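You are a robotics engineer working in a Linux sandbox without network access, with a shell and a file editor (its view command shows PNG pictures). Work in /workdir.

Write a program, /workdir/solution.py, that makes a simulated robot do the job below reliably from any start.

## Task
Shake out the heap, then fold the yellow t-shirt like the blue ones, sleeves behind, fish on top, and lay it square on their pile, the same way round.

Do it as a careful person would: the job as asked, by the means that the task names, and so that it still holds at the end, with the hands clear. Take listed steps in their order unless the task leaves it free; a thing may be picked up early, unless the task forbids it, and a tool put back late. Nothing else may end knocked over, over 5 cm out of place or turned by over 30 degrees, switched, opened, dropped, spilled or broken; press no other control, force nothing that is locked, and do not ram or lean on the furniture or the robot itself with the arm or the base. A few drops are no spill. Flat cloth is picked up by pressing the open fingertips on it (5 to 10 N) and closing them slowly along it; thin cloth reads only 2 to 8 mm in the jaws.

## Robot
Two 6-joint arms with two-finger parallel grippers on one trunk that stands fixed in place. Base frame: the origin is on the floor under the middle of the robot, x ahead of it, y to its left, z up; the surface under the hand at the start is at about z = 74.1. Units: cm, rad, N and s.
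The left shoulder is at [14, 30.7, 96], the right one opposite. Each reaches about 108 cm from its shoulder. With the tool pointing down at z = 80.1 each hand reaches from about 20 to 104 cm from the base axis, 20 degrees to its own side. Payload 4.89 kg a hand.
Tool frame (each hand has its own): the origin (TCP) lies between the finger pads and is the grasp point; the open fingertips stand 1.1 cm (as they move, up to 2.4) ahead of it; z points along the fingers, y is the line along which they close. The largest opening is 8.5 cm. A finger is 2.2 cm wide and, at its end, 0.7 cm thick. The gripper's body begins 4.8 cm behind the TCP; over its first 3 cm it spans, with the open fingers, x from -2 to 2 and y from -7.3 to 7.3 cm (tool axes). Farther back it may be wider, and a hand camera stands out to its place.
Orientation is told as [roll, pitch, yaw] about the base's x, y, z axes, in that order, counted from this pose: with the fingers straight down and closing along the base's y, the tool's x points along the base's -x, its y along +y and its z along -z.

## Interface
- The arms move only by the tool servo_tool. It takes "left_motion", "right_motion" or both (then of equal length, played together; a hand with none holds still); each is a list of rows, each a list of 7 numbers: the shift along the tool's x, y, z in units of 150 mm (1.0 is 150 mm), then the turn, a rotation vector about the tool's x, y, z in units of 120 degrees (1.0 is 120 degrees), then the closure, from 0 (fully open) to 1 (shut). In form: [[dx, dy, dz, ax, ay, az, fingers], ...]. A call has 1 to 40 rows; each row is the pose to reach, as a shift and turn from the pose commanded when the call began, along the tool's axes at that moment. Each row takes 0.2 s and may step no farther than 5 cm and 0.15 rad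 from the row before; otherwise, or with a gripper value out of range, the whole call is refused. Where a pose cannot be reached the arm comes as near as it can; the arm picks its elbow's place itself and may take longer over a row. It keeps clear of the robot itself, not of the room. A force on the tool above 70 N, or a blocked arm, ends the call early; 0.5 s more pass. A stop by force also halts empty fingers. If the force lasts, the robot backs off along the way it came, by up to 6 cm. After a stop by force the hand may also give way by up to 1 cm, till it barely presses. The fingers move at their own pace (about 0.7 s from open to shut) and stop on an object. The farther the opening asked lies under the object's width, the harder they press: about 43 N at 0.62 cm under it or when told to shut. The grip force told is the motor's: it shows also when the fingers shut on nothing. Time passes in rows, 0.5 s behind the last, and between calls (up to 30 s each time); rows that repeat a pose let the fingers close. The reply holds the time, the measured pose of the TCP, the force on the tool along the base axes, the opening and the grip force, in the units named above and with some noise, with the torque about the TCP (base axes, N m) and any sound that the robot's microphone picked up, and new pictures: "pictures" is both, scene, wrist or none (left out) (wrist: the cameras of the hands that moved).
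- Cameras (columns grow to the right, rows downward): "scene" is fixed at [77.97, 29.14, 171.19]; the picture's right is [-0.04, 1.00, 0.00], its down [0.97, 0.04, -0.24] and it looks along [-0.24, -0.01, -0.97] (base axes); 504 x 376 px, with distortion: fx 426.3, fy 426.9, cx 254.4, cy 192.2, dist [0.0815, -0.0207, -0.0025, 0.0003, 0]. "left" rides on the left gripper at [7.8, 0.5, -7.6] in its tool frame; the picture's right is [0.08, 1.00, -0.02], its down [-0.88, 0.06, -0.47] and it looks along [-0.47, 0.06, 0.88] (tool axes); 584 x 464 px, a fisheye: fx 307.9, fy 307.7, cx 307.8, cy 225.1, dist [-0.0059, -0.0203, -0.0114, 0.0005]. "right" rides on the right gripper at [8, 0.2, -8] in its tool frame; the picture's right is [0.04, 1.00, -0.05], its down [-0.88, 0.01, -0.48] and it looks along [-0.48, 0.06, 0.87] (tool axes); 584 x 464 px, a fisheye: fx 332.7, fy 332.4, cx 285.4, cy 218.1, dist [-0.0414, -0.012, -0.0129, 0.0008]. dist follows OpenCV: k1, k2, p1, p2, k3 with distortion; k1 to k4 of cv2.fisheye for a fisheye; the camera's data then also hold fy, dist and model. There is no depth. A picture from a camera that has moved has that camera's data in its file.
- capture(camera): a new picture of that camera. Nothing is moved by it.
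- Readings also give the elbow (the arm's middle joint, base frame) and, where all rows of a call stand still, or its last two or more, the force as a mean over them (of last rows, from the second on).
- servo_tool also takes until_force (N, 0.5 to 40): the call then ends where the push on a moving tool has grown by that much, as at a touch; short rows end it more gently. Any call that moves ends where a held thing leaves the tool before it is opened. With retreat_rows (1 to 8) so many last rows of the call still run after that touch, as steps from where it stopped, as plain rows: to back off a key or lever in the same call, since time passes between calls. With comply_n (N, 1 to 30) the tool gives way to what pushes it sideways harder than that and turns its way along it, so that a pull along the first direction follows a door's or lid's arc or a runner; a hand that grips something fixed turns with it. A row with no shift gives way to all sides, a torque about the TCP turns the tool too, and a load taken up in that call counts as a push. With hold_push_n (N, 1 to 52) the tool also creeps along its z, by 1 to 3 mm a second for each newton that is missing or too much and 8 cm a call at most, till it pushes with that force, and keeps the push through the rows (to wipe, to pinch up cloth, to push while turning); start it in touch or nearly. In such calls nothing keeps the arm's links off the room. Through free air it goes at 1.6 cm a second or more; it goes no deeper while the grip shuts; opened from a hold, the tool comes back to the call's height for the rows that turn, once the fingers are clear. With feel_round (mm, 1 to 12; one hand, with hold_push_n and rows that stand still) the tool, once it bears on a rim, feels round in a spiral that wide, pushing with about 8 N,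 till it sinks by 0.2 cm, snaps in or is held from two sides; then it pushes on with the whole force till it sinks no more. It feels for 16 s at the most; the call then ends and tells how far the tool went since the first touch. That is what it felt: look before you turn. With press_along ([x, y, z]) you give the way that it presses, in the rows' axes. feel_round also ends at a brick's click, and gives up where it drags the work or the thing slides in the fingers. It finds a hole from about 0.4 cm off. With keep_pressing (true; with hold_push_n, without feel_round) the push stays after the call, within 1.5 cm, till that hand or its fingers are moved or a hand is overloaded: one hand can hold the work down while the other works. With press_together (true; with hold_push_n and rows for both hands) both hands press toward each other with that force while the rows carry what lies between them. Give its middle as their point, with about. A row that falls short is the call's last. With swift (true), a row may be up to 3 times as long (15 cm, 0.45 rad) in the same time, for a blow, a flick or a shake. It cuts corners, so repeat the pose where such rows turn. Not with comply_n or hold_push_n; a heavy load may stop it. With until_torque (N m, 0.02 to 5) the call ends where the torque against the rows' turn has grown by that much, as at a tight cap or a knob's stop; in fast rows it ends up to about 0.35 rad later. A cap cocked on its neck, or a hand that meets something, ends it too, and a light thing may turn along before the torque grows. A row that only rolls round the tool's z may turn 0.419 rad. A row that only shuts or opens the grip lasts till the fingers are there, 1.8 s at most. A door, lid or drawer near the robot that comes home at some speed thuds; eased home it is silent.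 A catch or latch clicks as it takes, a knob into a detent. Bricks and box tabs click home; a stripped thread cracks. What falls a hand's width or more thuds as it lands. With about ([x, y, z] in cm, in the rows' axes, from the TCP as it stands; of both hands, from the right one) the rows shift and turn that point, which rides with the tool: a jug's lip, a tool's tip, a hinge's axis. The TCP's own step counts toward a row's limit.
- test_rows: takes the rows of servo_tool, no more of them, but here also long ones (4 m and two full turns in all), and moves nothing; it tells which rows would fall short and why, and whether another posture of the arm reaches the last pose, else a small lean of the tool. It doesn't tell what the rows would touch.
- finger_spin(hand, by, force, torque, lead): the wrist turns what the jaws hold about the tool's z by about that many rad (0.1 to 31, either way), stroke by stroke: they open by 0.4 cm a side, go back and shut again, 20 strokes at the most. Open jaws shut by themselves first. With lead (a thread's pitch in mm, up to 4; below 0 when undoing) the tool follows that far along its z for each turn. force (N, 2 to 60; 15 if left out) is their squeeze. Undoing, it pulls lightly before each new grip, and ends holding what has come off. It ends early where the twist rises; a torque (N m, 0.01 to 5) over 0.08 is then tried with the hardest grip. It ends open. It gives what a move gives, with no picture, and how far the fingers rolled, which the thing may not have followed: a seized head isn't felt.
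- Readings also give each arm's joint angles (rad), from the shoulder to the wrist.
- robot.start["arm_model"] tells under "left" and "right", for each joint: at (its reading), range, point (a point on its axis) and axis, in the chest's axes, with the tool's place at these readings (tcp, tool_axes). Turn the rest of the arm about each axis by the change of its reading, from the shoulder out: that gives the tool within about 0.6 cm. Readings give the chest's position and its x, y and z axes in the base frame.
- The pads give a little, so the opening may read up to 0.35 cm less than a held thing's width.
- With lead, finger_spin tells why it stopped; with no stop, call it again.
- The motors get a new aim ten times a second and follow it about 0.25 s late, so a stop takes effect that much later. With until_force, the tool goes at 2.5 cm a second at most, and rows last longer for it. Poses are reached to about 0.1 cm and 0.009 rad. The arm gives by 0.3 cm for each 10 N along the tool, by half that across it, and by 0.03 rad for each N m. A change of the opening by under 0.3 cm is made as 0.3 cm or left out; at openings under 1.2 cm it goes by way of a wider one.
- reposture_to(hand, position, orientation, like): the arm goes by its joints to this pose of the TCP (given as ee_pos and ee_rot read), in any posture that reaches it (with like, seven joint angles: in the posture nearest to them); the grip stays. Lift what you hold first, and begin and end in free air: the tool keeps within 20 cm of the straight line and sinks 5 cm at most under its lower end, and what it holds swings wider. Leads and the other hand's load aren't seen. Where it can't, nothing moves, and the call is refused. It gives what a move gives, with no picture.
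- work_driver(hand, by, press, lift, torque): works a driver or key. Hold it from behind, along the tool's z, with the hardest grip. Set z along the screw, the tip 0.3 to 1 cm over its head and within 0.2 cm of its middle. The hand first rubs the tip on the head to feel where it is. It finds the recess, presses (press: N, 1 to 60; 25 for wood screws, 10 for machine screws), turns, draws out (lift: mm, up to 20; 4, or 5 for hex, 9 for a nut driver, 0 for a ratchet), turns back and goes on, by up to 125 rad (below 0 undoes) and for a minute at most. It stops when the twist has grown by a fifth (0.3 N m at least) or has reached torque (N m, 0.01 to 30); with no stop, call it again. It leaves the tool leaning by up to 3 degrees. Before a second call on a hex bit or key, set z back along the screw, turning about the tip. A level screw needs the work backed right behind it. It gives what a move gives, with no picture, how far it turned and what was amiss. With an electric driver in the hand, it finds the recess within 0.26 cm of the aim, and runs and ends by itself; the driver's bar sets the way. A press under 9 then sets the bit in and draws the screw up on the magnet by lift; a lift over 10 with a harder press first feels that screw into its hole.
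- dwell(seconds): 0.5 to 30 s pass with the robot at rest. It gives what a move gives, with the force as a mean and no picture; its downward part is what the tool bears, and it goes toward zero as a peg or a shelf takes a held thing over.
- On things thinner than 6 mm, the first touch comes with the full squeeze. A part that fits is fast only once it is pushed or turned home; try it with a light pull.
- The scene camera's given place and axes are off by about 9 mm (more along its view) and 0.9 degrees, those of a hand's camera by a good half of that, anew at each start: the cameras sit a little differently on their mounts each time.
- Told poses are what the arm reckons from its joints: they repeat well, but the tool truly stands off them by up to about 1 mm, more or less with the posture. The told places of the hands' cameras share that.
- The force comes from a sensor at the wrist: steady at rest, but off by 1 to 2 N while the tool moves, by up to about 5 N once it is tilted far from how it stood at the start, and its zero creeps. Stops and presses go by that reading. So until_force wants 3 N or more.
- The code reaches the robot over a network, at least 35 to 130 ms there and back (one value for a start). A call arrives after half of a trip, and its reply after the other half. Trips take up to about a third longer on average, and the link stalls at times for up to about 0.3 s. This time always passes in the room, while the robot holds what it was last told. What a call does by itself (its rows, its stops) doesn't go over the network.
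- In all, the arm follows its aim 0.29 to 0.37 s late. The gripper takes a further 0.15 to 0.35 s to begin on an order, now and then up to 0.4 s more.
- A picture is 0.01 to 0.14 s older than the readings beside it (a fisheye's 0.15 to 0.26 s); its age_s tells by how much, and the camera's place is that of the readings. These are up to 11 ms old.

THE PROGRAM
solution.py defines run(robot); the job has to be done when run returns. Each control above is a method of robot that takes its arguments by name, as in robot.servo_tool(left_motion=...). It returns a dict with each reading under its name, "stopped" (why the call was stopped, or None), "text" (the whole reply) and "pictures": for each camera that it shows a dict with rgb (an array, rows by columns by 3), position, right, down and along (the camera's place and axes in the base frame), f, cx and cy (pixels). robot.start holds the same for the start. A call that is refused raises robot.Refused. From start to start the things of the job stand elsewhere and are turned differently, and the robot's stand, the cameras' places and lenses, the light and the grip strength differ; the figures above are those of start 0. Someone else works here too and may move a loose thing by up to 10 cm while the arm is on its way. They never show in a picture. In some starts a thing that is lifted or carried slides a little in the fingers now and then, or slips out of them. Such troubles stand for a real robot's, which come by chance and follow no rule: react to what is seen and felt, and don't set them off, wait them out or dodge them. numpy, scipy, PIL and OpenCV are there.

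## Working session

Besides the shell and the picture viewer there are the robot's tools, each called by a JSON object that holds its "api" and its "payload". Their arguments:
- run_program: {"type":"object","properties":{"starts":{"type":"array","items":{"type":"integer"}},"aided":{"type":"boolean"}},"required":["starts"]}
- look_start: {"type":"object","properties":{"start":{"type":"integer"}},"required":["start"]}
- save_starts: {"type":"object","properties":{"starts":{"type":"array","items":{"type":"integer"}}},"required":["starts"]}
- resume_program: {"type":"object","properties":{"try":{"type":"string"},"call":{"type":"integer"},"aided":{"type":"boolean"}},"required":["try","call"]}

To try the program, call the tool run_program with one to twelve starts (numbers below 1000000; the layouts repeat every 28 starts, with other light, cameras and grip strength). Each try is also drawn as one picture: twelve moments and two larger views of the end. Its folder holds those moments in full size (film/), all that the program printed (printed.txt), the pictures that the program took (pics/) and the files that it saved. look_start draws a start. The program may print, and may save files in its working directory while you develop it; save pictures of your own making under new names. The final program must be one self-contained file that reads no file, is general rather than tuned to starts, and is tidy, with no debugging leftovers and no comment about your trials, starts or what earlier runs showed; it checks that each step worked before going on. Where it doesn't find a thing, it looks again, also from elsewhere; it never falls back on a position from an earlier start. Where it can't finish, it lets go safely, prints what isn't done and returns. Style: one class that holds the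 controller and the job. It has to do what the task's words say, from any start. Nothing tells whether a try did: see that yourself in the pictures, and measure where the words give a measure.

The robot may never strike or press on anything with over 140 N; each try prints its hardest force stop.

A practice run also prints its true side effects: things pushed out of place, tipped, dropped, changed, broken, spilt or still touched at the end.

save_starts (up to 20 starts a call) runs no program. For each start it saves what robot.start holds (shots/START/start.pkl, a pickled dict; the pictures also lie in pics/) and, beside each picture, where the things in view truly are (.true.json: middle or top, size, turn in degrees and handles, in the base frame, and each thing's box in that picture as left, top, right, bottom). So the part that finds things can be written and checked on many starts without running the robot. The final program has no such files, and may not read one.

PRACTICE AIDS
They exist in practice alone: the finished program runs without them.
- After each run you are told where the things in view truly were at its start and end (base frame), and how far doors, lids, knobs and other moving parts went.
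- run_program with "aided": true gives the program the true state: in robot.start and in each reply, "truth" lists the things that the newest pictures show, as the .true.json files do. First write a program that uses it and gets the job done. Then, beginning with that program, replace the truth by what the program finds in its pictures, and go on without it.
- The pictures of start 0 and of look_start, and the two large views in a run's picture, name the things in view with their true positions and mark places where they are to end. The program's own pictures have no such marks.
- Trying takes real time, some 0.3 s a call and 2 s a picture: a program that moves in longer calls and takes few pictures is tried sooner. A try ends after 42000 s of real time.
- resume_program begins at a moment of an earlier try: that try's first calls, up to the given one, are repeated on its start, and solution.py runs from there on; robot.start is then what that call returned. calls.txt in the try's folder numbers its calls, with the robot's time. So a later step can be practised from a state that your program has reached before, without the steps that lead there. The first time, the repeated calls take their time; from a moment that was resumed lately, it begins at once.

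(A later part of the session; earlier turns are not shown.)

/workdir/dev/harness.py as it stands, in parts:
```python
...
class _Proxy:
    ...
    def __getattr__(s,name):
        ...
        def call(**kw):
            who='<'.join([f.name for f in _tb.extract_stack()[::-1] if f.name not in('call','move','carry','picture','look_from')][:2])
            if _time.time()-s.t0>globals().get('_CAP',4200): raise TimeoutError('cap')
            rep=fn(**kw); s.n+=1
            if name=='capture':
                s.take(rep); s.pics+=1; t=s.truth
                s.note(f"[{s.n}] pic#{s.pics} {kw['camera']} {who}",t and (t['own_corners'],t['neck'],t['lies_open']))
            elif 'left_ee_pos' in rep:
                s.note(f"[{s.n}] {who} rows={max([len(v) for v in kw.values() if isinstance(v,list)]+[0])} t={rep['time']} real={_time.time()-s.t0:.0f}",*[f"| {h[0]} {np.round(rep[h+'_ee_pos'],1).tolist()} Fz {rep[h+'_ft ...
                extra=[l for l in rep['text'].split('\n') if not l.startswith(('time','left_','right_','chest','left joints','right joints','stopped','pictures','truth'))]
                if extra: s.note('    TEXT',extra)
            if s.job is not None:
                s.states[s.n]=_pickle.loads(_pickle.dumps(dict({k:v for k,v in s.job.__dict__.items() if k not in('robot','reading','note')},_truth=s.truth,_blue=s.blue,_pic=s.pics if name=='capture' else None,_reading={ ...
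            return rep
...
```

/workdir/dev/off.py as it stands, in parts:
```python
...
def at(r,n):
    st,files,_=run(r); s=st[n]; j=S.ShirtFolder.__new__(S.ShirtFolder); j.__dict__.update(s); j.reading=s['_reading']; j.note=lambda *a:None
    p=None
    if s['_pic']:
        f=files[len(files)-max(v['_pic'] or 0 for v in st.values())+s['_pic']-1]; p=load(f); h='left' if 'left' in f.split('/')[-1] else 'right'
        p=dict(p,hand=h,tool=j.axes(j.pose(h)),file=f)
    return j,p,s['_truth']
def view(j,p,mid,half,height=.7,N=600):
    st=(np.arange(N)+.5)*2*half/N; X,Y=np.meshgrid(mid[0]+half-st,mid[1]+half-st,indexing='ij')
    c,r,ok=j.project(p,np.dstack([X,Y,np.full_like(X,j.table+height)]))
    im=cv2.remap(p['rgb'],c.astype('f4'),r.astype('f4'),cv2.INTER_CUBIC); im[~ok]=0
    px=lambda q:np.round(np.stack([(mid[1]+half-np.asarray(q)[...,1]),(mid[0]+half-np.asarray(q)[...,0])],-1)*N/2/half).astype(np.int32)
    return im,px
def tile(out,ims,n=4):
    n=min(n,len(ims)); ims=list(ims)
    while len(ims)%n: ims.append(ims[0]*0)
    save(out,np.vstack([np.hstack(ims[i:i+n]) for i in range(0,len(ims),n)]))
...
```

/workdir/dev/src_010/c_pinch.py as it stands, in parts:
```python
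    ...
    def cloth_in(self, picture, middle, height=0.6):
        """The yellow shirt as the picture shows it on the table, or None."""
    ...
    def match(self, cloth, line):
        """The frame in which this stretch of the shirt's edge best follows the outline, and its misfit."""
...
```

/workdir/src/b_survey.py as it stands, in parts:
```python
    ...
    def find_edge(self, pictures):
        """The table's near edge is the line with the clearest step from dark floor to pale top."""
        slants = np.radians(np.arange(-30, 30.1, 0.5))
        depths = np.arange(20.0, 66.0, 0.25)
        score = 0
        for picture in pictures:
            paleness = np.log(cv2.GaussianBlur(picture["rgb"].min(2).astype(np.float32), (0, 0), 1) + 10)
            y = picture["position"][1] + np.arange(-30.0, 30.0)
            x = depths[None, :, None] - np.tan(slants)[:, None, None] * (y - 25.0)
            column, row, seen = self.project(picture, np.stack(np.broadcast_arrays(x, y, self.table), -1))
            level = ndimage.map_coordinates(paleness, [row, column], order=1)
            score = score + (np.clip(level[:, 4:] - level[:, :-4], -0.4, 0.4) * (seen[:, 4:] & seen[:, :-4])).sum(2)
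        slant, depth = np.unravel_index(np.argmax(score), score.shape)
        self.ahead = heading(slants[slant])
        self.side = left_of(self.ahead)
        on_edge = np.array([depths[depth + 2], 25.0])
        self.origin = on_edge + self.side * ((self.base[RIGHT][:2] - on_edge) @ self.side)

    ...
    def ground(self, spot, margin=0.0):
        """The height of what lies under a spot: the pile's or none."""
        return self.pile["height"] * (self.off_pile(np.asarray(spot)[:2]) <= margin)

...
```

{"api": "run_program", "payload": {"starts": [0,2,3,5,6,9,13,15,18,19,21,26], "aided": true}}

```text
start 0: the program ran to its end; ended at 420 s after 175 calls; force stops 0; side effects: fish tee is still touched; picture: runs/010_start0/film.png
truly, at the start (base frame, cm): yellow t-shirt middle [72.0, 29.4, 76.9], its own corners (two of the hem, then the upper outer ends) [[82.2, 30.1, 74.3], [78.3, 23.7, 74.3], [75.3, 19.5, 75.5], [69.3, 35.0, 74.2]], the middle of its top edge [68.4, 25.2, 76.1], 21% lying open; folded blue t-shirt middle [71.6, 5.4, 77.2], turned -90.0 degrees; folded blue t-shirt middle [72.6, 5.6, 75.1], turned -93.0 degrees
truly, at the end (base frame, cm): yellow t-shirt middle [69.0, 19.4, 116.4], its own corners (two of the hem, then the upper outer ends) [[68.5, 19.3, 144.9], [64.2, 24.9, 118.0], [68.6, 11.1, 95.3], [71.7, 24.1, 110.7]], the middle of its top edge [66.2, 14.3, 101.5], 10% lying open; folded blue t-shirt middle [71.5, 5.1, 77.2], turned -92.0 degrees; folded blue t-shirt middle [72.6, 5.4, 75.1], turned -94.0 degrees
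EXC py", line 1106, in call
    if _time.time()-s.t0>globals().get('_CAP',4200): raise TimeoutError('cap')
                                                     ^^^^^^^^^^^^^^^^^^^^^^^^^
TimeoutError: cap

start 2: the program ran to its end; ended at 304 s after 138 calls; force stops 0; side effects: none; picture: runs/010_start2/film.png
truly, at the start (base frame, cm): yellow t-shirt middle [75.1, 14.9, 77.4], its own corners (two of the hem, then the upper outer ends) [[68.4, 16.4, 74.2], [73.9, 15.2, 74.2], [75.9, 5.2, 74.1], [71.1, 24.2, 74.6]], the middle of its top edge [83.9, 12.5, 74.2], 20% lying open; folded blue t-shirt middle [62.3, -20.4, 77.1], turned -114.0 degrees; folded blue t-shirt middle [63.2, -20.8, 75.0], turned -116.0 degrees
truly, at the end (base frame, cm): yellow t-shirt middle [61.0, -19.5, 79.5], its own corners (two of the hem, then the upper outer ends) [[69.9, -21.5, 79.0], [69.2, -24.6, 79.2], [60.7, -17.1, 79.2], [59.8, -19.5, 79.2]], the middle of its top edge [70.8, -23.3, 78.3], 27% lying open; folded blue t-shirt middle [62.3, -20.4, 77.1], turned -114.0 degrees; folded blue t-shirt middle [63.2, -20.8, 75.0], turned -116.0 degrees
The yellow t-shirt lies folded on the pile.

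start 3: the program ran to its end; ended at 485 s after 200 calls; force stops 0; side effects: none; picture: runs/010_start3/film.png
truly, at the start (base frame, cm): yellow t-shirt middle [69.4, 39.6, 76.4], its own corners (two of the hem, then the upper outer ends) [[68.0, 45.5, 73.4], [69.7, 40.3, 73.4], [69.1, 35.5, 73.3], [62.9, 46.1, 73.3]], the middle of its top edge [70.2, 32.4, 74.3], 21% lying open; folded blue t-shirt middle [63.0, 10.6, 76.3], turned -108.0 degrees; folded blue t-shirt middle [63.9, 11.2, 74.2], turned -111.0 degrees
truly, at the end (base frame, cm): yellow t-shirt middle [61.8, 10.8, 79.1], its own corners (two of the hem, then the upper outer ends) [[70.9, 10.7, 78.7], [69.0, 4.2, 78.6], [63.4, 15.6, 79.0], [60.6, 7.7, 78.9]], the middle of its top edge [71.6, 5.3, 80.7], 25% lying open; folded blue t-shirt middle [63.0, 10.6, 76.3], turned -108.0 degrees; folded blue t-shirt middle [63.9, 11.2, 74.2], turned -111.0 degrees
The yellow t-shirt lies folded on the pile.

start 5: the program ran to its end; ended at 445 s after 169 calls; force stops 0; side effects: fish tee is still touched; picture: runs/010_start5/film.png
truly, at the start (base frame, cm): yellow t-shirt middle [64.8, 42.2, 77.1], its own corners (two of the hem, then the upper outer ends) [[65.0, 46.1, 73.9], [67.2, 40.7, 73.9], [67.4, 32.6, 73.8], [58.7, 45.1, 73.8]], the middle of its top edge [65.4, 38.5, 79.1], 18% lying open; folded blue t-shirt middle [60.8, 12.6, 76.9], turned -75.0 degrees; folded blue t-shirt middle [61.8, 13.6, 74.7], turned -78.0 degrees
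truly, at the end (base frame, cm): yellow t-shirt middle [62.9, 46.7, 74.1], its own corners (two of the hem, then the upper outer ends) [[89.9, 51.3, 74.5], [76.4, 22.1, 74.5], [48.8, 33.7, 76.4], [64.2, 72.0, 75.0]], the middle of its top edge [46.2, 55.2, 74.8], 96% lying open; folded blue t-shirt middle [61.8, 13.6, 74.7], turned -78.0 degrees; folded blue t-shirt middle [60.8, 12.6, 76.9], turned -75.0 degrees
truly, parts that move: second window handle turns from 0 (shut) to 90 (open) degrees: 0 at the start, 0 to 0 on the way, 0 at the end
EXC py", line 1106, in call
    if _time.time()-s.t0>globals().get('_CAP',4200): raise TimeoutError('cap')
                                                     ^^^^^^^^^^^^^^^^^^^^^^^^^
TimeoutError: cap

start 6: the program ran to its end; ended at 460 s after 196 calls; force stops 0; side effects: fish tee is still touched; picture: runs/010_start6/film.png
truly, at the start (base frame, cm): yellow t-shirt middle [74.4, 38.0, 77.9], its own corners (two of the hem, then the upper outer ends) [[79.9, 43.7, 74.9], [74.0, 39.2, 79.3], [75.5, 50.0, 75.2], [78.1, 30.8, 75.3]], the middle of its top edge [66.0, 43.8, 75.0], 19% lying open; folded blue t-shirt middle [63.9, 3.6, 77.9], turned -105.0 degrees; folded blue t-shirt middle [64.8, 3.3, 75.8], turned -107.0 degrees
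truly, at the end (base frame, cm): yellow t-shirt middle [61.2, 8.5, 79.5], its own corners (two of the hem, then the upper outer ends) [[58.2, 24.1, 76.5], [63.9, 21.1, 76.2], [63.6, 6.3, 80.0], [65.1, 13.5, 79.7]], the middle of its top edge [68.5, 2.0, 81.8], 31% lying open; folded blue t-shirt middle [63.9, 3.6, 77.9], turned -105.0 degrees; folded blue t-shirt middle [64.8, 3.3, 75.8], turned -107.0 degrees; sewing basket middle [103.7, 2.4, 78.3], turned 76.0 degrees
EXC py", line 1106, in call
    if _time.time()-s.t0>globals().get('_CAP',4200): raise TimeoutError('cap')
                                                     ^^^^^^^^^^^^^^^^^^^^^^^^^
TimeoutError: cap

start 9: the program ran to its end; ended at 475 s after 194 calls; force stops 0; side effects: fish tee is still touched; picture: runs/010_start9/film.png
truly, at the start (base frame, cm): yellow t-shirt middle [73.7, 24.2, 77.7], its own corners (two of the hem, then the upper outer ends) [[71.4, 19.4, 75.2], [70.8, 25.4, 75.1], [74.3, 33.5, 75.1], [79.1, 20.5, 75.1]], the middle of its top edge [77.8, 30.7, 77.2], 20% lying open; folded blue t-shirt middle [68.5, -13.4, 78.1], turned -70.0 degrees; folded blue t-shirt middle [69.3, -12.9, 76.0], turned -73.0 degrees
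truly, at the end (base frame, cm): yellow t-shirt middle [64.2, 31.9, 76.3], its own corners (two of the hem, then the upper outer ends) [[57.6, 36.0, 76.0], [56.2, 33.9, 77.3], [65.5, 33.8, 76.1], [62.8, 29.7, 76.4]], the middle of its top edge [57.2, 38.2, 76.0], 25% lying open
EXC py", line 1106, in call
    if _time.time()-s.t0>globals().get('_CAP',4200): raise TimeoutError('cap')
                                                     ^^^^^^^^^^^^^^^^^^^^^^^^^
TimeoutError: cap

start 13: the program ran to its end; ended at 468 s after 193 calls; force stops 0; side effects: fish tee is still touched; picture: runs/010_start13/film.png
truly, at the start (base frame, cm): yellow t-shirt middle [81.2, 30.9, 76.9], its own corners (two of the hem, then the upper outer ends) [[79.8, 27.3, 73.6], [79.4, 33.1, 73.7], [81.5, 40.9, 73.6], [86.1, 26.4, 73.6]], the middle of its top edge [81.7, 34.7, 78.8], 18% lying open; folded blue t-shirt middle [67.5, -4.3, 76.6], turned -121.0 degrees; folded blue t-shirt middle [68.5, -4.0, 74.5], turned -123.0 degrees
truly, at the end (base frame, cm): yellow t-shirt middle [75.8, 12.1, 118.3], its own corners (two of the hem, then the upper outer ends) [[75.6, 7.0, 143.9], [76.3, 1.4, 125.3], [82.1, 16.2, 99.4], [82.0, 14.2, 109.5]], the middle of its top edge [72.1, 11.3, 101.5], 11% lying open; folded blue t-shirt middle [67.5, -4.3, 76.6], turned -121.0 degrees; folded blue t-shirt middle [68.5, -4.0, 74.5], turned -123.0 degrees
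EXC py", line 1106, in call
    if _time.time()-s.t0>globals().get('_CAP',4200): raise TimeoutError('cap')
                                                     ^^^^^^^^^^^^^^^^^^^^^^^^^
TimeoutError: cap

start 15: the program ran to its end; ended at 436 s after 183 calls; force stops 0; side effects: fish tee is still touched; picture: runs/010_start15/film.png
truly, at the start (base frame, cm): yellow t-shirt middle [64.0, 32.8, 76.9], its own corners (two of the hem, then the upper outer ends) [[63.9, 28.9, 73.6], [61.6, 34.2, 73.7], [61.1, 42.3, 73.6], [70.2, 30.1, 73.6]], the middle of its top edge [63.2, 36.5, 78.8], 18% lying open; folded blue t-shirt middle [60.6, -2.5, 76.6], turned -94.0 degrees; folded blue t-shirt middle [61.6, -2.4, 74.5], turned -97.0 degrees
truly, at the end (base frame, cm): yellow t-shirt middle [62.1, 39.3, 74.4], its own corners (two of the hem, then the upper outer ends) [[80.7, 30.6, 74.9], [79.0, 26.4, 75.6], [57.4, 45.0, 74.7], [53.9, 40.5, 76.2]], the middle of its top edge [45.9, 50.7, 73.7], 51% lying open; folded blue t-shirt middle [61.6, -2.4, 74.5], turned -97.0 degrees; folded blue t-shirt middle [60.7, -2.5, 76.6], turned -94.0 degrees
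truly, parts that move: second window handle turns from 0 (shut) to 90 (open) degrees: 0 at the start, 0 to 0 on the way, 0 at the end
EXC py", line 1106, in call
    if _time.time()-s.t0>globals().get('_CAP',4200): raise TimeoutError('cap')
                                                     ^^^^^^^^^^^^^^^^^^^^^^^^^
TimeoutError: cap

start 18: the program ran to its end; ended at 478 s after 211 calls; force stops 0; side effects: fish tee is still touched; picture: runs/010_start18/film.png
truly, at the start (base frame, cm): yellow t-shirt middle [75.4, 28.0, 77.2], its own corners (two of the hem, then the upper outer ends) [[82.3, 27.3, 74.0], [76.7, 28.0, 74.0], [73.6, 37.6, 73.9], [80.5, 19.3, 74.4]], the middle of its top edge [66.5, 29.5, 74.0], 21% lying open; folded blue t-shirt middle [75.7, -1.3, 77.0], turned -62.0 degrees; folded blue t-shirt middle [76.3, -0.8, 74.8], turned -65.0 degrees
truly, at the end (base frame, cm): yellow t-shirt middle [77.4, 40.6, 74.9], its own corners (two of the hem, then the upper outer ends) [[71.7, 48.1, 74.6], [86.4, 66.3, 74.8], [58.4, 51.4, 74.0], [83.2, 13.7, 78.4]], the middle of its top edge [68.3, 27.7, 74.0], 62% lying open; folded blue t-shirt middle [76.1, -0.9, 77.0], turned -67.0 degrees; folded blue t-shirt middle [76.4, -1.0, 74.8], turned -65.0 degrees; sewing basket middle [104.8, -12.5, 77.3], turned 82.0 degrees
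EXC py", line 1106, in call
    if _time.time()-s.t0>globals().get('_CAP',4200): raise TimeoutError('cap')
                                                     ^^^^^^^^^^^^^^^^^^^^^^^^^
TimeoutError: cap

start 19: the program ran to its end; ended at 434 s after 185 calls; force stops 0; side effects: fish tee is still touched; picture: runs/010_start19/film.png
truly, at the start (base frame, cm): yellow t-shirt middle [73.1, 38.0, 76.5], its own corners (two of the hem, then the upper outer ends) [[77.8, 42.6, 74.3], [80.3, 36.6, 74.3], [77.6, 27.8, 75.2], [72.2, 41.1, 74.3]], the middle of its top edge [70.0, 30.7, 75.5], 24% lying open; folded blue t-shirt middle [59.6, 9.1, 77.3], turned -98.0 degrees; folded blue t-shirt middle [60.7, 9.4, 75.2], turned -100.0 degrees
truly, at the end (base frame, cm): yellow t-shirt middle [70.7, 40.9, 74.6], its own corners (two of the hem, then the upper outer ends) [[96.6, 37.7, 74.4], [78.3, 15.1, 76.1], [47.4, 29.7, 76.5], [78.2, 66.6, 74.9]], the middle of its top edge [57.4, 52.7, 76.2], 92% lying open; folded blue t-shirt middle [60.7, 9.4, 75.2], turned -100.0 degrees; folded blue t-shirt middle [59.6, 9.1, 77.3], turned -98.0 degrees
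EXC py", line 1106, in call
    if _time.time()-s.t0>globals().get('_CAP',4200): raise TimeoutError('cap')
                                                     ^^^^^^^^^^^^^^^^^^^^^^^^^
TimeoutError: cap

start 21: the program ran to its end; ended at 433 s after 185 calls; force stops 0; side effects: none; picture: runs/010_start21/film.png
truly, at the start (base frame, cm): yellow t-shirt middle [74.1, 36.5, 76.3], its own corners (two of the hem, then the upper outer ends) [[74.3, 42.7, 73.3], [73.7, 36.6, 73.2], [76.7, 30.5, 73.2], [67.2, 39.9, 73.2]], the middle of its top edge [75.6, 30.0, 75.7], 20% lying open; folded blue t-shirt middle [62.0, 11.3, 76.2], turned -116.0 degrees; folded blue t-shirt middle [63.0, 11.6, 74.1], turned -118.0 degrees
truly, at the end (base frame, cm): yellow t-shirt middle [59.5, 11.9, 78.9], its own corners (two of the hem, then the upper outer ends) [[55.7, 15.3, 80.1], [64.0, 5.7, 78.1], [59.8, 13.6, 80.1], [58.6, 13.8, 79.6]], the middle of its top edge [70.7, 7.8, 77.4], 28% lying open; folded blue t-shirt middle [62.0, 11.3, 76.2], turned -116.0 degrees; folded blue t-shirt middle [63.0, 11.6, 74.1], turned -118.0 degrees; sewing basket middle [101.7, -0.1, 76.6], turned 77.0 degrees
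EXC py", line 1106, in call
    if _time.time()-s.t0>globals().get('_CAP',4200): raise TimeoutError('cap')
                                                     ^^^^^^^^^^^^^^^^^^^^^^^^^
TimeoutError: cap

start 26: the program ran to its end; ended at 460 s after 194 calls; force stops 0; side effects: fish tee is still touched; picture: runs/010_start26/film.png
truly, at the start (base frame, cm): yellow t-shirt middle [73.5, 36.1, 78.1], its own corners (two of the hem, then the upper outer ends) [[68.5, 43.0, 74.8], [71.6, 35.6, 74.8], [80.9, 33.5, 74.9], [68.4, 35.3, 74.8]], the middle of its top edge [75.4, 27.9, 75.2], 19% lying open; folded blue t-shirt middle [65.6, 11.2, 77.8], turned -79.0 degrees; folded blue t-shirt middle [66.7, 12.3, 75.7], turned -82.0 degrees
truly, at the end (base frame, cm): yellow t-shirt middle [65.8, 44.6, 75.6], its own corners (two of the hem, then the upper outer ends) [[85.9, 38.9, 76.5], [82.4, 32.8, 75.7], [60.0, 50.1, 76.0], [59.1, 45.3, 76.9]], the middle of its top edge [46.7, 50.2, 74.8], 51% lying open; folded blue t-shirt middle [66.7, 12.3, 75.7], turned -82.0 degrees; folded blue t-shirt middle [65.6, 11.2, 77.8], turned -79.0 degrees
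EXC py", line 1106, in call
    if _time.time()-s.t0>globals().get('_CAP',4200): raise TimeoutError('cap')
                                                     ^^^^^^^^^^^^^^^^^^^^^^^^^
TimeoutError: cap
```

```bash
cd /workdir; cat > dev/story.py <<'E'
import sys,re,glob
for r in sorted(glob.glob(sys.argv[1]),key=lambda r:int(r.split('start')[1])):
    out=[]; n=0
    for l in open(r+'/log.txt'):
        m=re.match(r'\[(\d+)\]',l)
        if m: n=int(m[1])
        l=l.replace('np.float64','').strip()
        if l.startswith('VARIANT'): out.append(l[8:40])
        elif l.startswith('touch'): out.append('touch %.2f'%float(l.split()[1]))
        elif l.startswith('span'): out.append('s%.0f'%float(l.split()[1]))
        elif l.startswith('LOOK'): w=l.split(); out.append(f'\n  @{n} L{w[2]} b{w[4]} t{w[6]} f{w[8]} a{w[10]}'+(' FISH' if w[12]=='True' else ''))
        elif l.startswith(('PACKET','STACKED')): out.append(f'\n  @{n} {l[:6]} '+'x'.join(re.findall(r"th': \((\d+\.\d)",l)[:2])+(' err '+re.search(r'\} (\d+\.\d)',l)[1] if l[0]=='S' else ''))
        elif 'TEXT' in l or 'STOP' in l and 'touch' not in l: out.append(f'[{n}]'+l[-110:])
        elif re.match(r'\[\d+\] (put_down|draw_near)',l): out.append(f'[{n}]'+l.split()[1])
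        elif re.match(r'\[\d+\] let_go<turn_in',l): out.append('turn')
    print(r,*out)
E
python3 dev/story.py 'runs/010*'
```

```text
Traceback (most recent call last):
  File "/workdir/dev/story.py", line 10, in <module>
    elif l.startswith('span'): out.append('s%.0f'%float(l.split()[1]))
                                                  ~~~~~^^^^^^^^^^^^^^
ValueError: could not convert string to float: '='
```

```bash
cd /workdir && sed -i "s/        l=l.replace('np.float64','').strip()/        l=l.replace('np.float64','').strip()\n        if l.startswith('Traceback'): out.append('EXC'); break/" dev/story.py; python3 dev/story.py 'runs/010*'
```

```text
runs/010_start0 14.0 [(20.0, 25.0), (21.5, 16.5) touch 3.86 
  @30 L0 b3.0 t1.59 f23.5 a298 s25 s40 
  @57 L0 b1.88 t0.36 f14.5 a958 FISH s47 
  @74 L0 b3.0 t0.57 f16.2 a741 [77]draw_near<lay_by_shoulders [80]put_down<draw_near 
  @82 L1 b3.0 t0.48 f17.3 a749 
  @90 L2 b0.43 t0.34 f8.7 a1282 
  @98 L3 b0.33 t0.33 f8.3 a1301 s48 
  @113 L0 b3.0 t0.45 f13.3 a853 FISH s46 
  @128 L0 b3.0 t0.88 f13.6 a823 s48 
  @143 L0 b2.19 t0.34 f14.2 a918 FISH s46 
  @160 L0 b3.0 t0.41 f15.4 a889 
  @168 L1 b2.85 t1.13 f6.0 a1138 EXC
runs/010_start2 14.0 [(20.0, 25.0), (21.5, 16.5) touch 3.83 
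  @30 L0 b3.0 t1.56 f27.7 a306 s28 s44 
  @55 L0 b1.96 t0.37 f14.5 a1054 FISH s49 
  @72 L0 b3.0 t0.29 f14.0 a827 
  @80 L1 b0.63 t0.38 f3.2 a1427 turn turn turn turn 
  @104 PACKET 19.1x42.1 [110]put_down<fold_and_stack [112]put_down<fold_and_stack 
  @118 PACKET 19.7x22.3 [124]put_down<fold_and_stack [126]put_down<fold_and_stack 
  @128 STACKE 19.4x20.5 err 1.8 
  @128 PACKET 19.4x20.5 [134]put_down<fold_and_stack [136]put_down<fold_and_stack 
  @138 STACKE 19.8x21.5 err 0.5
runs/010_start3 14.0 [(20.0, 25.0), (21.5, 16.5) touch 3.90 
  @30 L0 b3.0 t1.63 f27.8 a298 s19 s42 
  @55 L0 b3.0 t0.66 f16.5 a720 
  @63 L1 b0.92 t0.5 f3.2 a1315 
  @71 L2 b0.78 t0.44 f3.0 a1349 turn turn turn turn 
  @95 PACKET 18.5x41.2 [99]proached as far as the arm can: row 5 (row 5: the arm would meet the other arm; short by 0.3 cm and 0.0 rad)'] [101]put_down<fold_and_stack [101]proached as far as the arm can: row 1 (row 1: the arm would meet the other arm; short by 3.6 cm and 0.0 rad)'] [103]put_down<fold_and_stack [103]proached as far as the arm can: row 1 (row 1: the arm would meet the other arm; short by 4.3 cm and 0.0 rad)'] 
  @109 PACKET 18.8x22.7 [115]put_down<fold_and_stack [117]put_down<fold_and_stack 
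  @119 STACKE 18.4x30.3 err 10.4 
  @119 PACKET 18.4x30.3 
  @123 L0 b3.0 t1.02 f20.5 a555 FISH s46 
  @138 L0 b1.92 t0.27 f14.9 a997 
  @146 L1 b1.03 t0.51 f2.5 a1312 
  @154 L2 b0.82 t0.43 f2.5 a1347 turn turn turn turn 
  @178 PACKET 18.2x40.9 [182]in row 6 (left hand): the arm was blocked (arm near the other arm); the commanded pose is now the measured one [182]TEXT ['stops so far: 1'] [183]TEXT ['stops so far: 1'] [184]put_down<fold_and_stack [184]TEXT ['stops so far: 1'] [185]TEXT ['stops so far: 1'] [186]put_down<fold_and_stack [186]the arm can: row 1 (row 1: the arm would meet the other arm; short by 3.8 cm and 0.0 rad)', 'stops so far: 1'] [187]TEXT ['stops so far: 1'] [189]TEXT ['stops so far: 1'] 
  @190 PACKET 18.6x22.3 [191]TEXT ['stops so far: 1'] [192]TEXT ['stops so far: 1'] [193]TEXT ['stops so far: 1'] [194]TEXT ['stops so far: 1'] [195]TEXT ['stops so far: 1'] [196]put_down<fold_and_stack [196]TEXT ['stops so far: 1'] [197]TEXT ['stops so far: 1'] [198]put_down<fold_and_stack [198]TEXT ['stops so far: 1'] [199]TEXT ['stops so far: 1'] 
  @200 STACKE 17.9x20.9 err 0.5
runs/010_start5 14.0 [(20.0, 25.0), (21.5, 16.5) touch 3.82 
  @30 L0 b3.0 t1.66 f28.5 a277 s28 s43 
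  @57 L0 b2.79 t0.74 f20.1 a845 FISH s49 
  @72 L0 b3.0 t0.37 f13.0 a834 [75]draw_near<lay_by_shoulders [78]put_down<draw_near 
  @80 L1 b3.0 t0.46 f13.5 a827 
  @88 L2 b2.88 t1.17 f3.0 a1101 s52 
  @103 L0 b3.0 t0.75 f16.1 a848 
  @111 L1 b2.68 t1.06 f6.0 a1153 s52 
  @126 L0 b2.19 t0.28 f14.3 a966 FISH s48 
  @141 L0 b3.0 t0.54 f16.0 a825 
  @149 L1 b2.93 t1.19 f2.9 a1087 s51 
  @164 L0 b1.91 t0.31 f13.9 a963 EXC
runs/010_start6 14.0 [(20.0, 25.0), (21.5, 16.5) touch 3.76 
  @30 L0 b3.0 t1.59 f27.8 a273 s31 s38 s49 
  @73 L0 b2.52 t1.2 f22.0 a833 s41 
  @88 L0 b3.0 t1.07 f3.1 a1074 [92]put_down<shake_out 
  @94 L0 b3.0 t1.1 f3.7 a1071 s49 
  @109 L0 b2.4 t0.29 f15.8 a914 FISH s47 
  @124 L0 b3.0 t0.55 f14.3 a816 
  @132 L1 b2.95 t1.2 f3.2 a1127 s50 
  @147 L0 b3.0 t0.45 f7.6 a853 
  @155 L1 b0.4 t0.34 f1.1 a1407 turn turn turn turn 
  @179 PACKET 18.5x41.9 [185]put_down<fold_and_stack [187]put_down<fold_and_stack 
  @193 PACKET 18.8x23.6 EXC
runs/010_start9 14.0 [(20.0, 25.0), (21.5, 16.5) touch 3.82 
  @30 L0 b3.0 t1.6 f26.4 a291 s32 s44 
  @55 L0 b2.29 t1.42 f23.6 a753 s51 
  @70 L0 b3.0 t0.38 f10.2 a892 FISH s47 
  @85 L0 b3.0 t0.3 f14.1 a862 
  @93 L1 b2.82 t1.05 f3.8 a1109 s51 
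  @108 L0 b3.0 t0.42 f9.3 a850 FISH s47 
  @123 L0 b3.0 t0.31 f15.0 a862 
  @131 L1 b2.8 t1.17 f4.5 a1144 s50 
  @146 L0 b1.99 t0.29 f12.7 a1046 
  @154 L1 b0.22 t0.3 f1.2 a1414 turn turn turn turn 
  @178 PACKET 18.3x41.6 [184]put_down<fold_and_stack [186]put_down<fold_and_stack 
  @192 PACKET 18.9x22.6 EXC
runs/010_start13 14.0 [(20.0, 25.0), (21.5, 16.5) touch 3.84 
  @30 L0 b3.0 t1.7 f28.5 a285 s31 s43 
  @55 L0 b3.0 t0.47 f10.0 a882 
  @63 L1 b0.39 t0.25 f2.3 a1410 FISH s46 
  @78 L0 b3.0 t0.82 f14.9 a809 
  @88 L1 b2.75 t0.95 f23.3 a688 s50 
  @105 L0 b3.0 t1.12 f23.4 a504 FISH s50 
  @122 L0 b3.0 t0.4 f16.9 a817 
  @130 L1 b0.8 t0.38 f4.4 a1242 
  @138 L2 b0.64 t0.3 f2.3 a1381 turn turn turn turn 
  @162 PACKET 17.8x41.3 [168]put_down<fold_and_stack [170]put_down<fold_and_stack 
  @176 PACKET 18.7x23.1 [182]put_down<fold_and_stack [184]put_down<fold_and_stack 
  @186 STACKE 16.5x32.1 err 10.6 
  @186 PACKET 16.5x32.1 
  @190 L0 b3.0 t0.92 f21.9 a545 FISH EXC
runs/010_start15 14.0 [(20.0, 25.0), (21.5, 16.5) touch 3.84 
  @30 L0 b3.0 t1.72 f25.8 a284 s25 s40 s48 
  @63 L0 b2.84 t1.01 f21.7 a816 s48 
  @78 L0 b3.0 t1.14 f6.1 a1057 s45 
  @93 L0 b3.0 t1.13 f4.3 a1094 s51 
  @108 L0 b3.0 t0.45 f11.7 a882 
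  @116 L1 b0.29 t0.3 f1.5 a1413 FISH s45 
  @131 L0 b3.0 t0.69 f14.0 a852 
  @139 L1 b2.92 t1.07 f4.4 a1196 s50 
  @154 L0 b3.0 t0.54 f6.8 a1023 
  @162 L1 b0.27 t0.26 f1.1 a1407 turn turn turn EXC
runs/010_start18 14.0 [(20.0, 25.0), (21.5, 16.5) touch 3.79 
  @30 L0 b3.0 t1.56 f27.6 a300 s25 s42 
  @55 L0 b2.31 t0.5 f16.4 a931 
  @63 L1 b0.25 t0.29 f1.0 a1494 turn turn turn turn 
  @87 PACKET 19.2x42.5 [93]put_down<fold_and_stack [95]put_down<fold_and_stack 
  @101 PACKET 19.7x23.0 [107]put_down<fold_and_stack [109]put_down<fold_and_stack 
  @111 STACKE 20.7x21.1 err 2.9 
  @111 PACKET 20.7x21.1 [117]put_down<fold_and_stack [119]put_down<fold_and_stack 
  @121 STACKE 22.7x21.0 err 2.6 
  @121 PACKET 22.7x21.0 
  @125 L0 b3.0 t1.16 f21.3 a519 FISH [129]put_down<shake_out 
  @131 L0 b3.0 t1.18 f21.4 a515 FISH [135]put_down<shake_out 
  @137 L0 b3.0 t1.17 f21.6 a514 FISH [141]put_down<shake_out 
  @143 L0 b3.0 t1.18 f21.5 a510 FISH [147]put_down<shake_out 
  @149 L0 b3.0 t1.18 f21.3 a514 FISH [153]put_down<shake_out 
  @155 L0 b3.0 t1.18 f21.1 a517 FISH [159]put_down<shake_out 
  @161 L0 b3.0 t1.2 f21.5 a519 FISH [165]put_down<shake_out 
  @167 L0 b3.0 t1.28 f21.6 a512 FISH s47 
  @184 L0 b3.0 t1.29 f25.3 a658 FISH s47 
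  @199 L0 b2.95 t1.22 f24.8 a723 FISH s47 EXC
runs/010_start19 14.0 [(20.0, 25.0), (21.5, 16.5) touch 3.86 
  @30 L0 b3.0 t1.66 f25.4 a348 s29 s44 
  @57 L0 b2.23 t0.33 f15.8 a965 FISH s47 
  @72 L0 b3.0 t0.87 f13.9 a796 s48 
  @87 L0 b3.0 t0.91 f22.6 a787 s49 
  @102 L0 b2.09 t0.3 f15.0 a964 FISH s49 
  @119 L0 b3.0 t0.88 f16.9 a700 s50 
  @134 L0 b2.18 t0.21 f13.4 a990 FISH s47 
  @149 L0 b3.0 t0.52 f15.9 a824 [152]draw_near<lay_by_shoulders [155]put_down<draw_near 
  @157 L1 b3.0 t0.59 f15.9 a807 
  @165 L2 b2.82 t1.09 f4.3 a1158 s50 
  @180 L0 b2.19 t0.39 f14.1 a1009 EXC
runs/010_start21 14.0 [(20.0, 25.0), (21.5, 16.5) touch 3.76 
  @30 L0 b3.0 t1.7 f28.0 a287 s25 s37 s46 
  @63 L0 b3.0 t1.34 f16.6 a616 s47 
  @78 L0 b3.0 t0.49 f17.8 a753 FISH s46 
  @93 L0 b2.95 t0.99 f21.2 a792 s48 
  @110 L0 b3.0 t1.35 f28.7 a535 s50 
  @125 L0 b3.0 t0.48 f9.7 a786 
  @133 L1 b0.6 t0.55 f2.9 a1197 turn turn turn turn 
  @157 PACKET 18.6x39.6 [163]put_down<fold_and_stack [165]put_down<fold_and_stack 
  @171 PACKET 19.5x21.9 [177]put_down<fold_and_stack [179]put_down<fold_and_stack 
  @181 STACKE 19.0x21.0 err 2.5 
  @181 PACKET 19.0x21.0 EXC
runs/010_start26 14.0 [(20.0, 25.0), (21.5, 16.5) touch 3.80 
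  @30 L0 b3.0 t1.54 f28.1 a290 s25 s31 s42 
  @63 L0 b2.82 t1.0 f19.8 a838 s49 
  @78 L0 b3.0 t0.47 f9.0 a906 FISH s47 
  @93 L0 b3.0 t0.37 f7.1 a934 
  @101 L1 b0.63 t0.34 f1.3 a1394 turn turn turn turn 
  @125 PACKET 18.5x41.6 [128]n row 11 (left hand): the arm was blocked (arm near the other arm); the commanded pose is now the measured one [128]TEXT ['stops so far: 1'] [129]TEXT ['stops so far: 1'] [130]put_down<fold_and_stack [130]TEXT ['stops so far: 1'] [131]TEXT ['stops so far: 1'] [132]put_down<fold_and_stack [132]TEXT ['stops so far: 1'] [133]TEXT ['stops so far: 1'] [135]TEXT ['stops so far: 1'] 
  @136 PACKET 18.8x23.2 [137]TEXT ['stops so far: 1'] [138]TEXT ['stops so far: 1'] [139]TEXT ['stops so far: 1'] [140]TEXT ['stops so far: 1'] [141]TEXT ['stops so far: 1'] [142]put_down<fold_and_stack [142]TEXT ['stops so far: 1'] [143]TEXT ['stops so far: 1'] [144]put_down<fold_and_stack [144]TEXT ['stops so far: 1'] [145]TEXT ['stops so far: 1'] 
  @146 STACKE 28.0x20.6 err 12.4 
  @146 PACKET 28.0x20.6 [147]TEXT ['stops so far: 1'] [149]TEXT ['stops so far: 1'] 
  @150 L0 b3.0 t1.08 f20.6 a565 FISH [151]TEXT ['stops so far: 1'] [152]TEXT ['stops so far: 1'] [153]TEXT ['stops so far: 1'] [155]TEXT ['stops so far: 1'] [157]TEXT ['stops so far: 1'] [159]TEXT ['stops so far: 1'] s46 [160]TEXT ['stops so far: 1'] [161]TEXT ['stops so far: 1'] [162]TEXT ['stops so far: 1'] [163]TEXT ['stops so far: 1'] [164]TEXT ['stops so far: 1'] 
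  @165 L0 b1.99 t0.32 f14.1 a1014 [166]TEXT ['stops so far: 1'] [167]TEXT ['stops so far: 1'] [168]TEXT ['stops so far: 1'] [169]TEXT ['stops so far: 1'] [170]TEXT ['stops so far: 1'] [171]TEXT ['stops so far: 1'] [172]TEXT ['stops so far: 1'] 
  @173 L1 b0.38 t0.3 f1.9 a1393 [174]TEXT ['stops so far: 1'] [175]TEXT ['stops so far: 1'] [176]TEXT ['stops so far: 1'] turn [177]TEXT ['stops so far: 1'] [178]TEXT ['stops so far: 1'] [180]TEXT ['stops so far: 1'] [181]TEXT ['stops so far: 1'] [182]TEXT ['stops so far: 1'] turn [183]TEXT ['stops so far: 1'] [184]TEXT ['stops so far: 1'] [186]TEXT ['stops so far: 1'] [187]TEXT ['stops so far: 1'] [188]TEXT ['stops so far: 1'] turn [189]TEXT ['stops so far: 1'] [190]TEXT ['stops so far: 1'] [192]TEXT ['stops so far: 1'] [193]TEXT ['stops so far: 1'] [194]TEXT ['stops so far: 1'] EXC
```

```bash
cd /workdir && sed -i "s/'stopped','pictures','truth'/'stopped','stops so','pictures','truth'/" dev/harness.py && sed -i "s/elif 'TEXT' in l or/elif \"TEXT ['stops\" in l: pass\n        elif 'TEXT' in l or/" dev/story.py && cat > dev/v.py <<'E'
# v.py run-prefix half per-row start:call,call ...   ortho views with truth labels
from off import *
pre,half,n=sys.argv[1],float(sys.argv[2]),int(sys.argv[3]); ims=[]; N=min(500,1800//n)
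for a in sys.argv[4:]:
    s,cs=a.split(':'); r=f'{pre}_start{s}'
    for c in map(int,cs.split(',')):
        j,p,t=at(r,c); cl=j.cloth_in(p,np.array(p['position'][:2])); m=cl['centre'] if cl else np.array(p['position'][:2])
        im,px=view(j,p,m,half,.7+j.ground(m),N); im=np.clip(im*(215/j.white[p['hand']]),0,255).astype('u1')
        if t:
            for q,l in zip(t['own_corners']+[t['neck']],'hHSsN'): x,y=px(np.array(q[:2])); cv2.putText(im,l,(int(x)-4,int(y)+4),0,.4,(0,0,0))
        cv2.putText(im,f'{s}:{c}',(4,14),0,.5,(0,0,255)); ims.append(im)
tile('v/a.png',ims,n)
E
python3 dev/v.py 010 33 6 0:82,90,98,160,168 2:80 5:80,88,103,111,141,149 6:124,132,147,155 3:55,63 9:85,93,123,131,146,154
```

```text
(no output)
```

View /workdir/v/a.png

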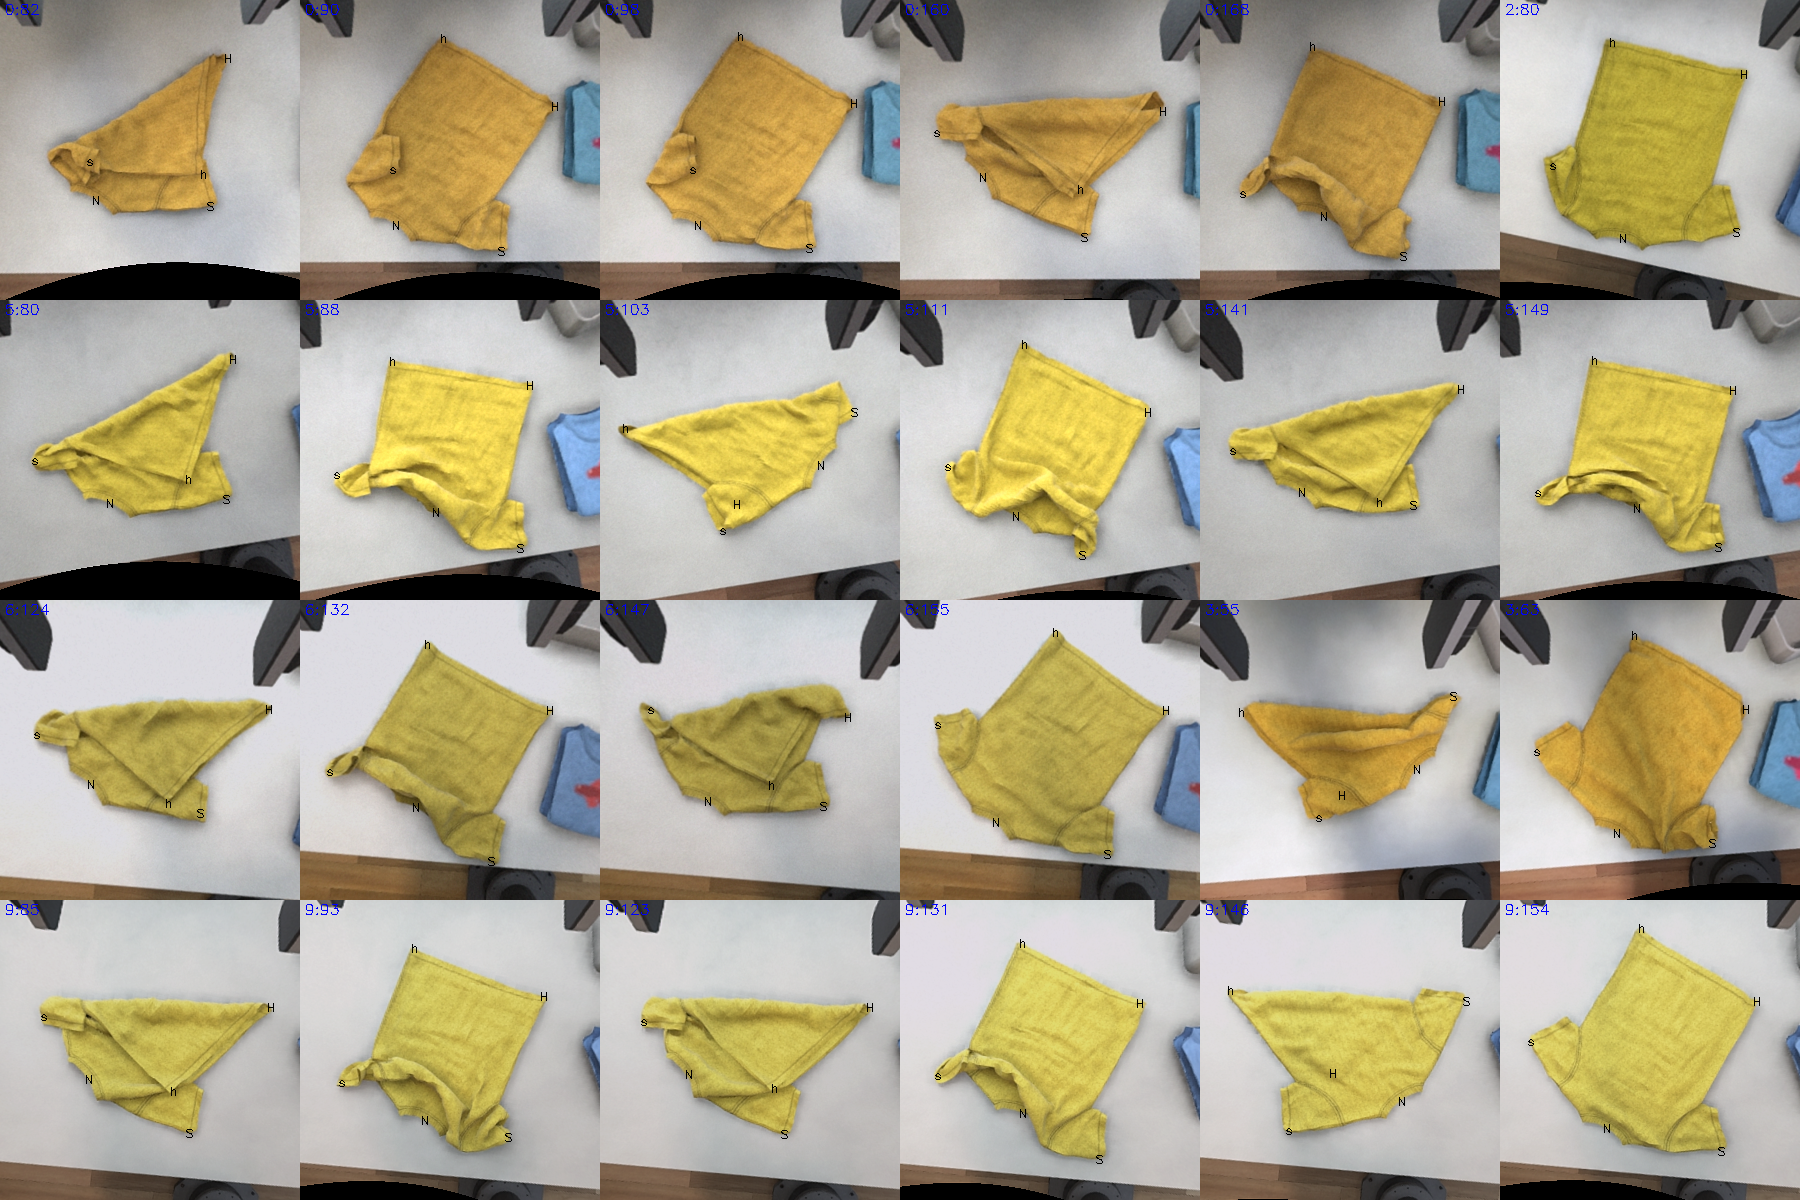

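```bash
cd /workdir && python3 dev/v.py 010 28 6 2:80,104,118,128,138 18:63 18:87,101,111,121 3:71,95,109,119,154,178,190,200 13:138,162,176,186 6:179,193 && cp v/a.png v/b.png && python3 dev/v.py 010 28 6 26:101,107,113,119,125,136,146 21:133,139,145,151,157,171,181 9:160,166,172,178,192 15:168,174,180 13:88,130
```

```text
(no output)
```

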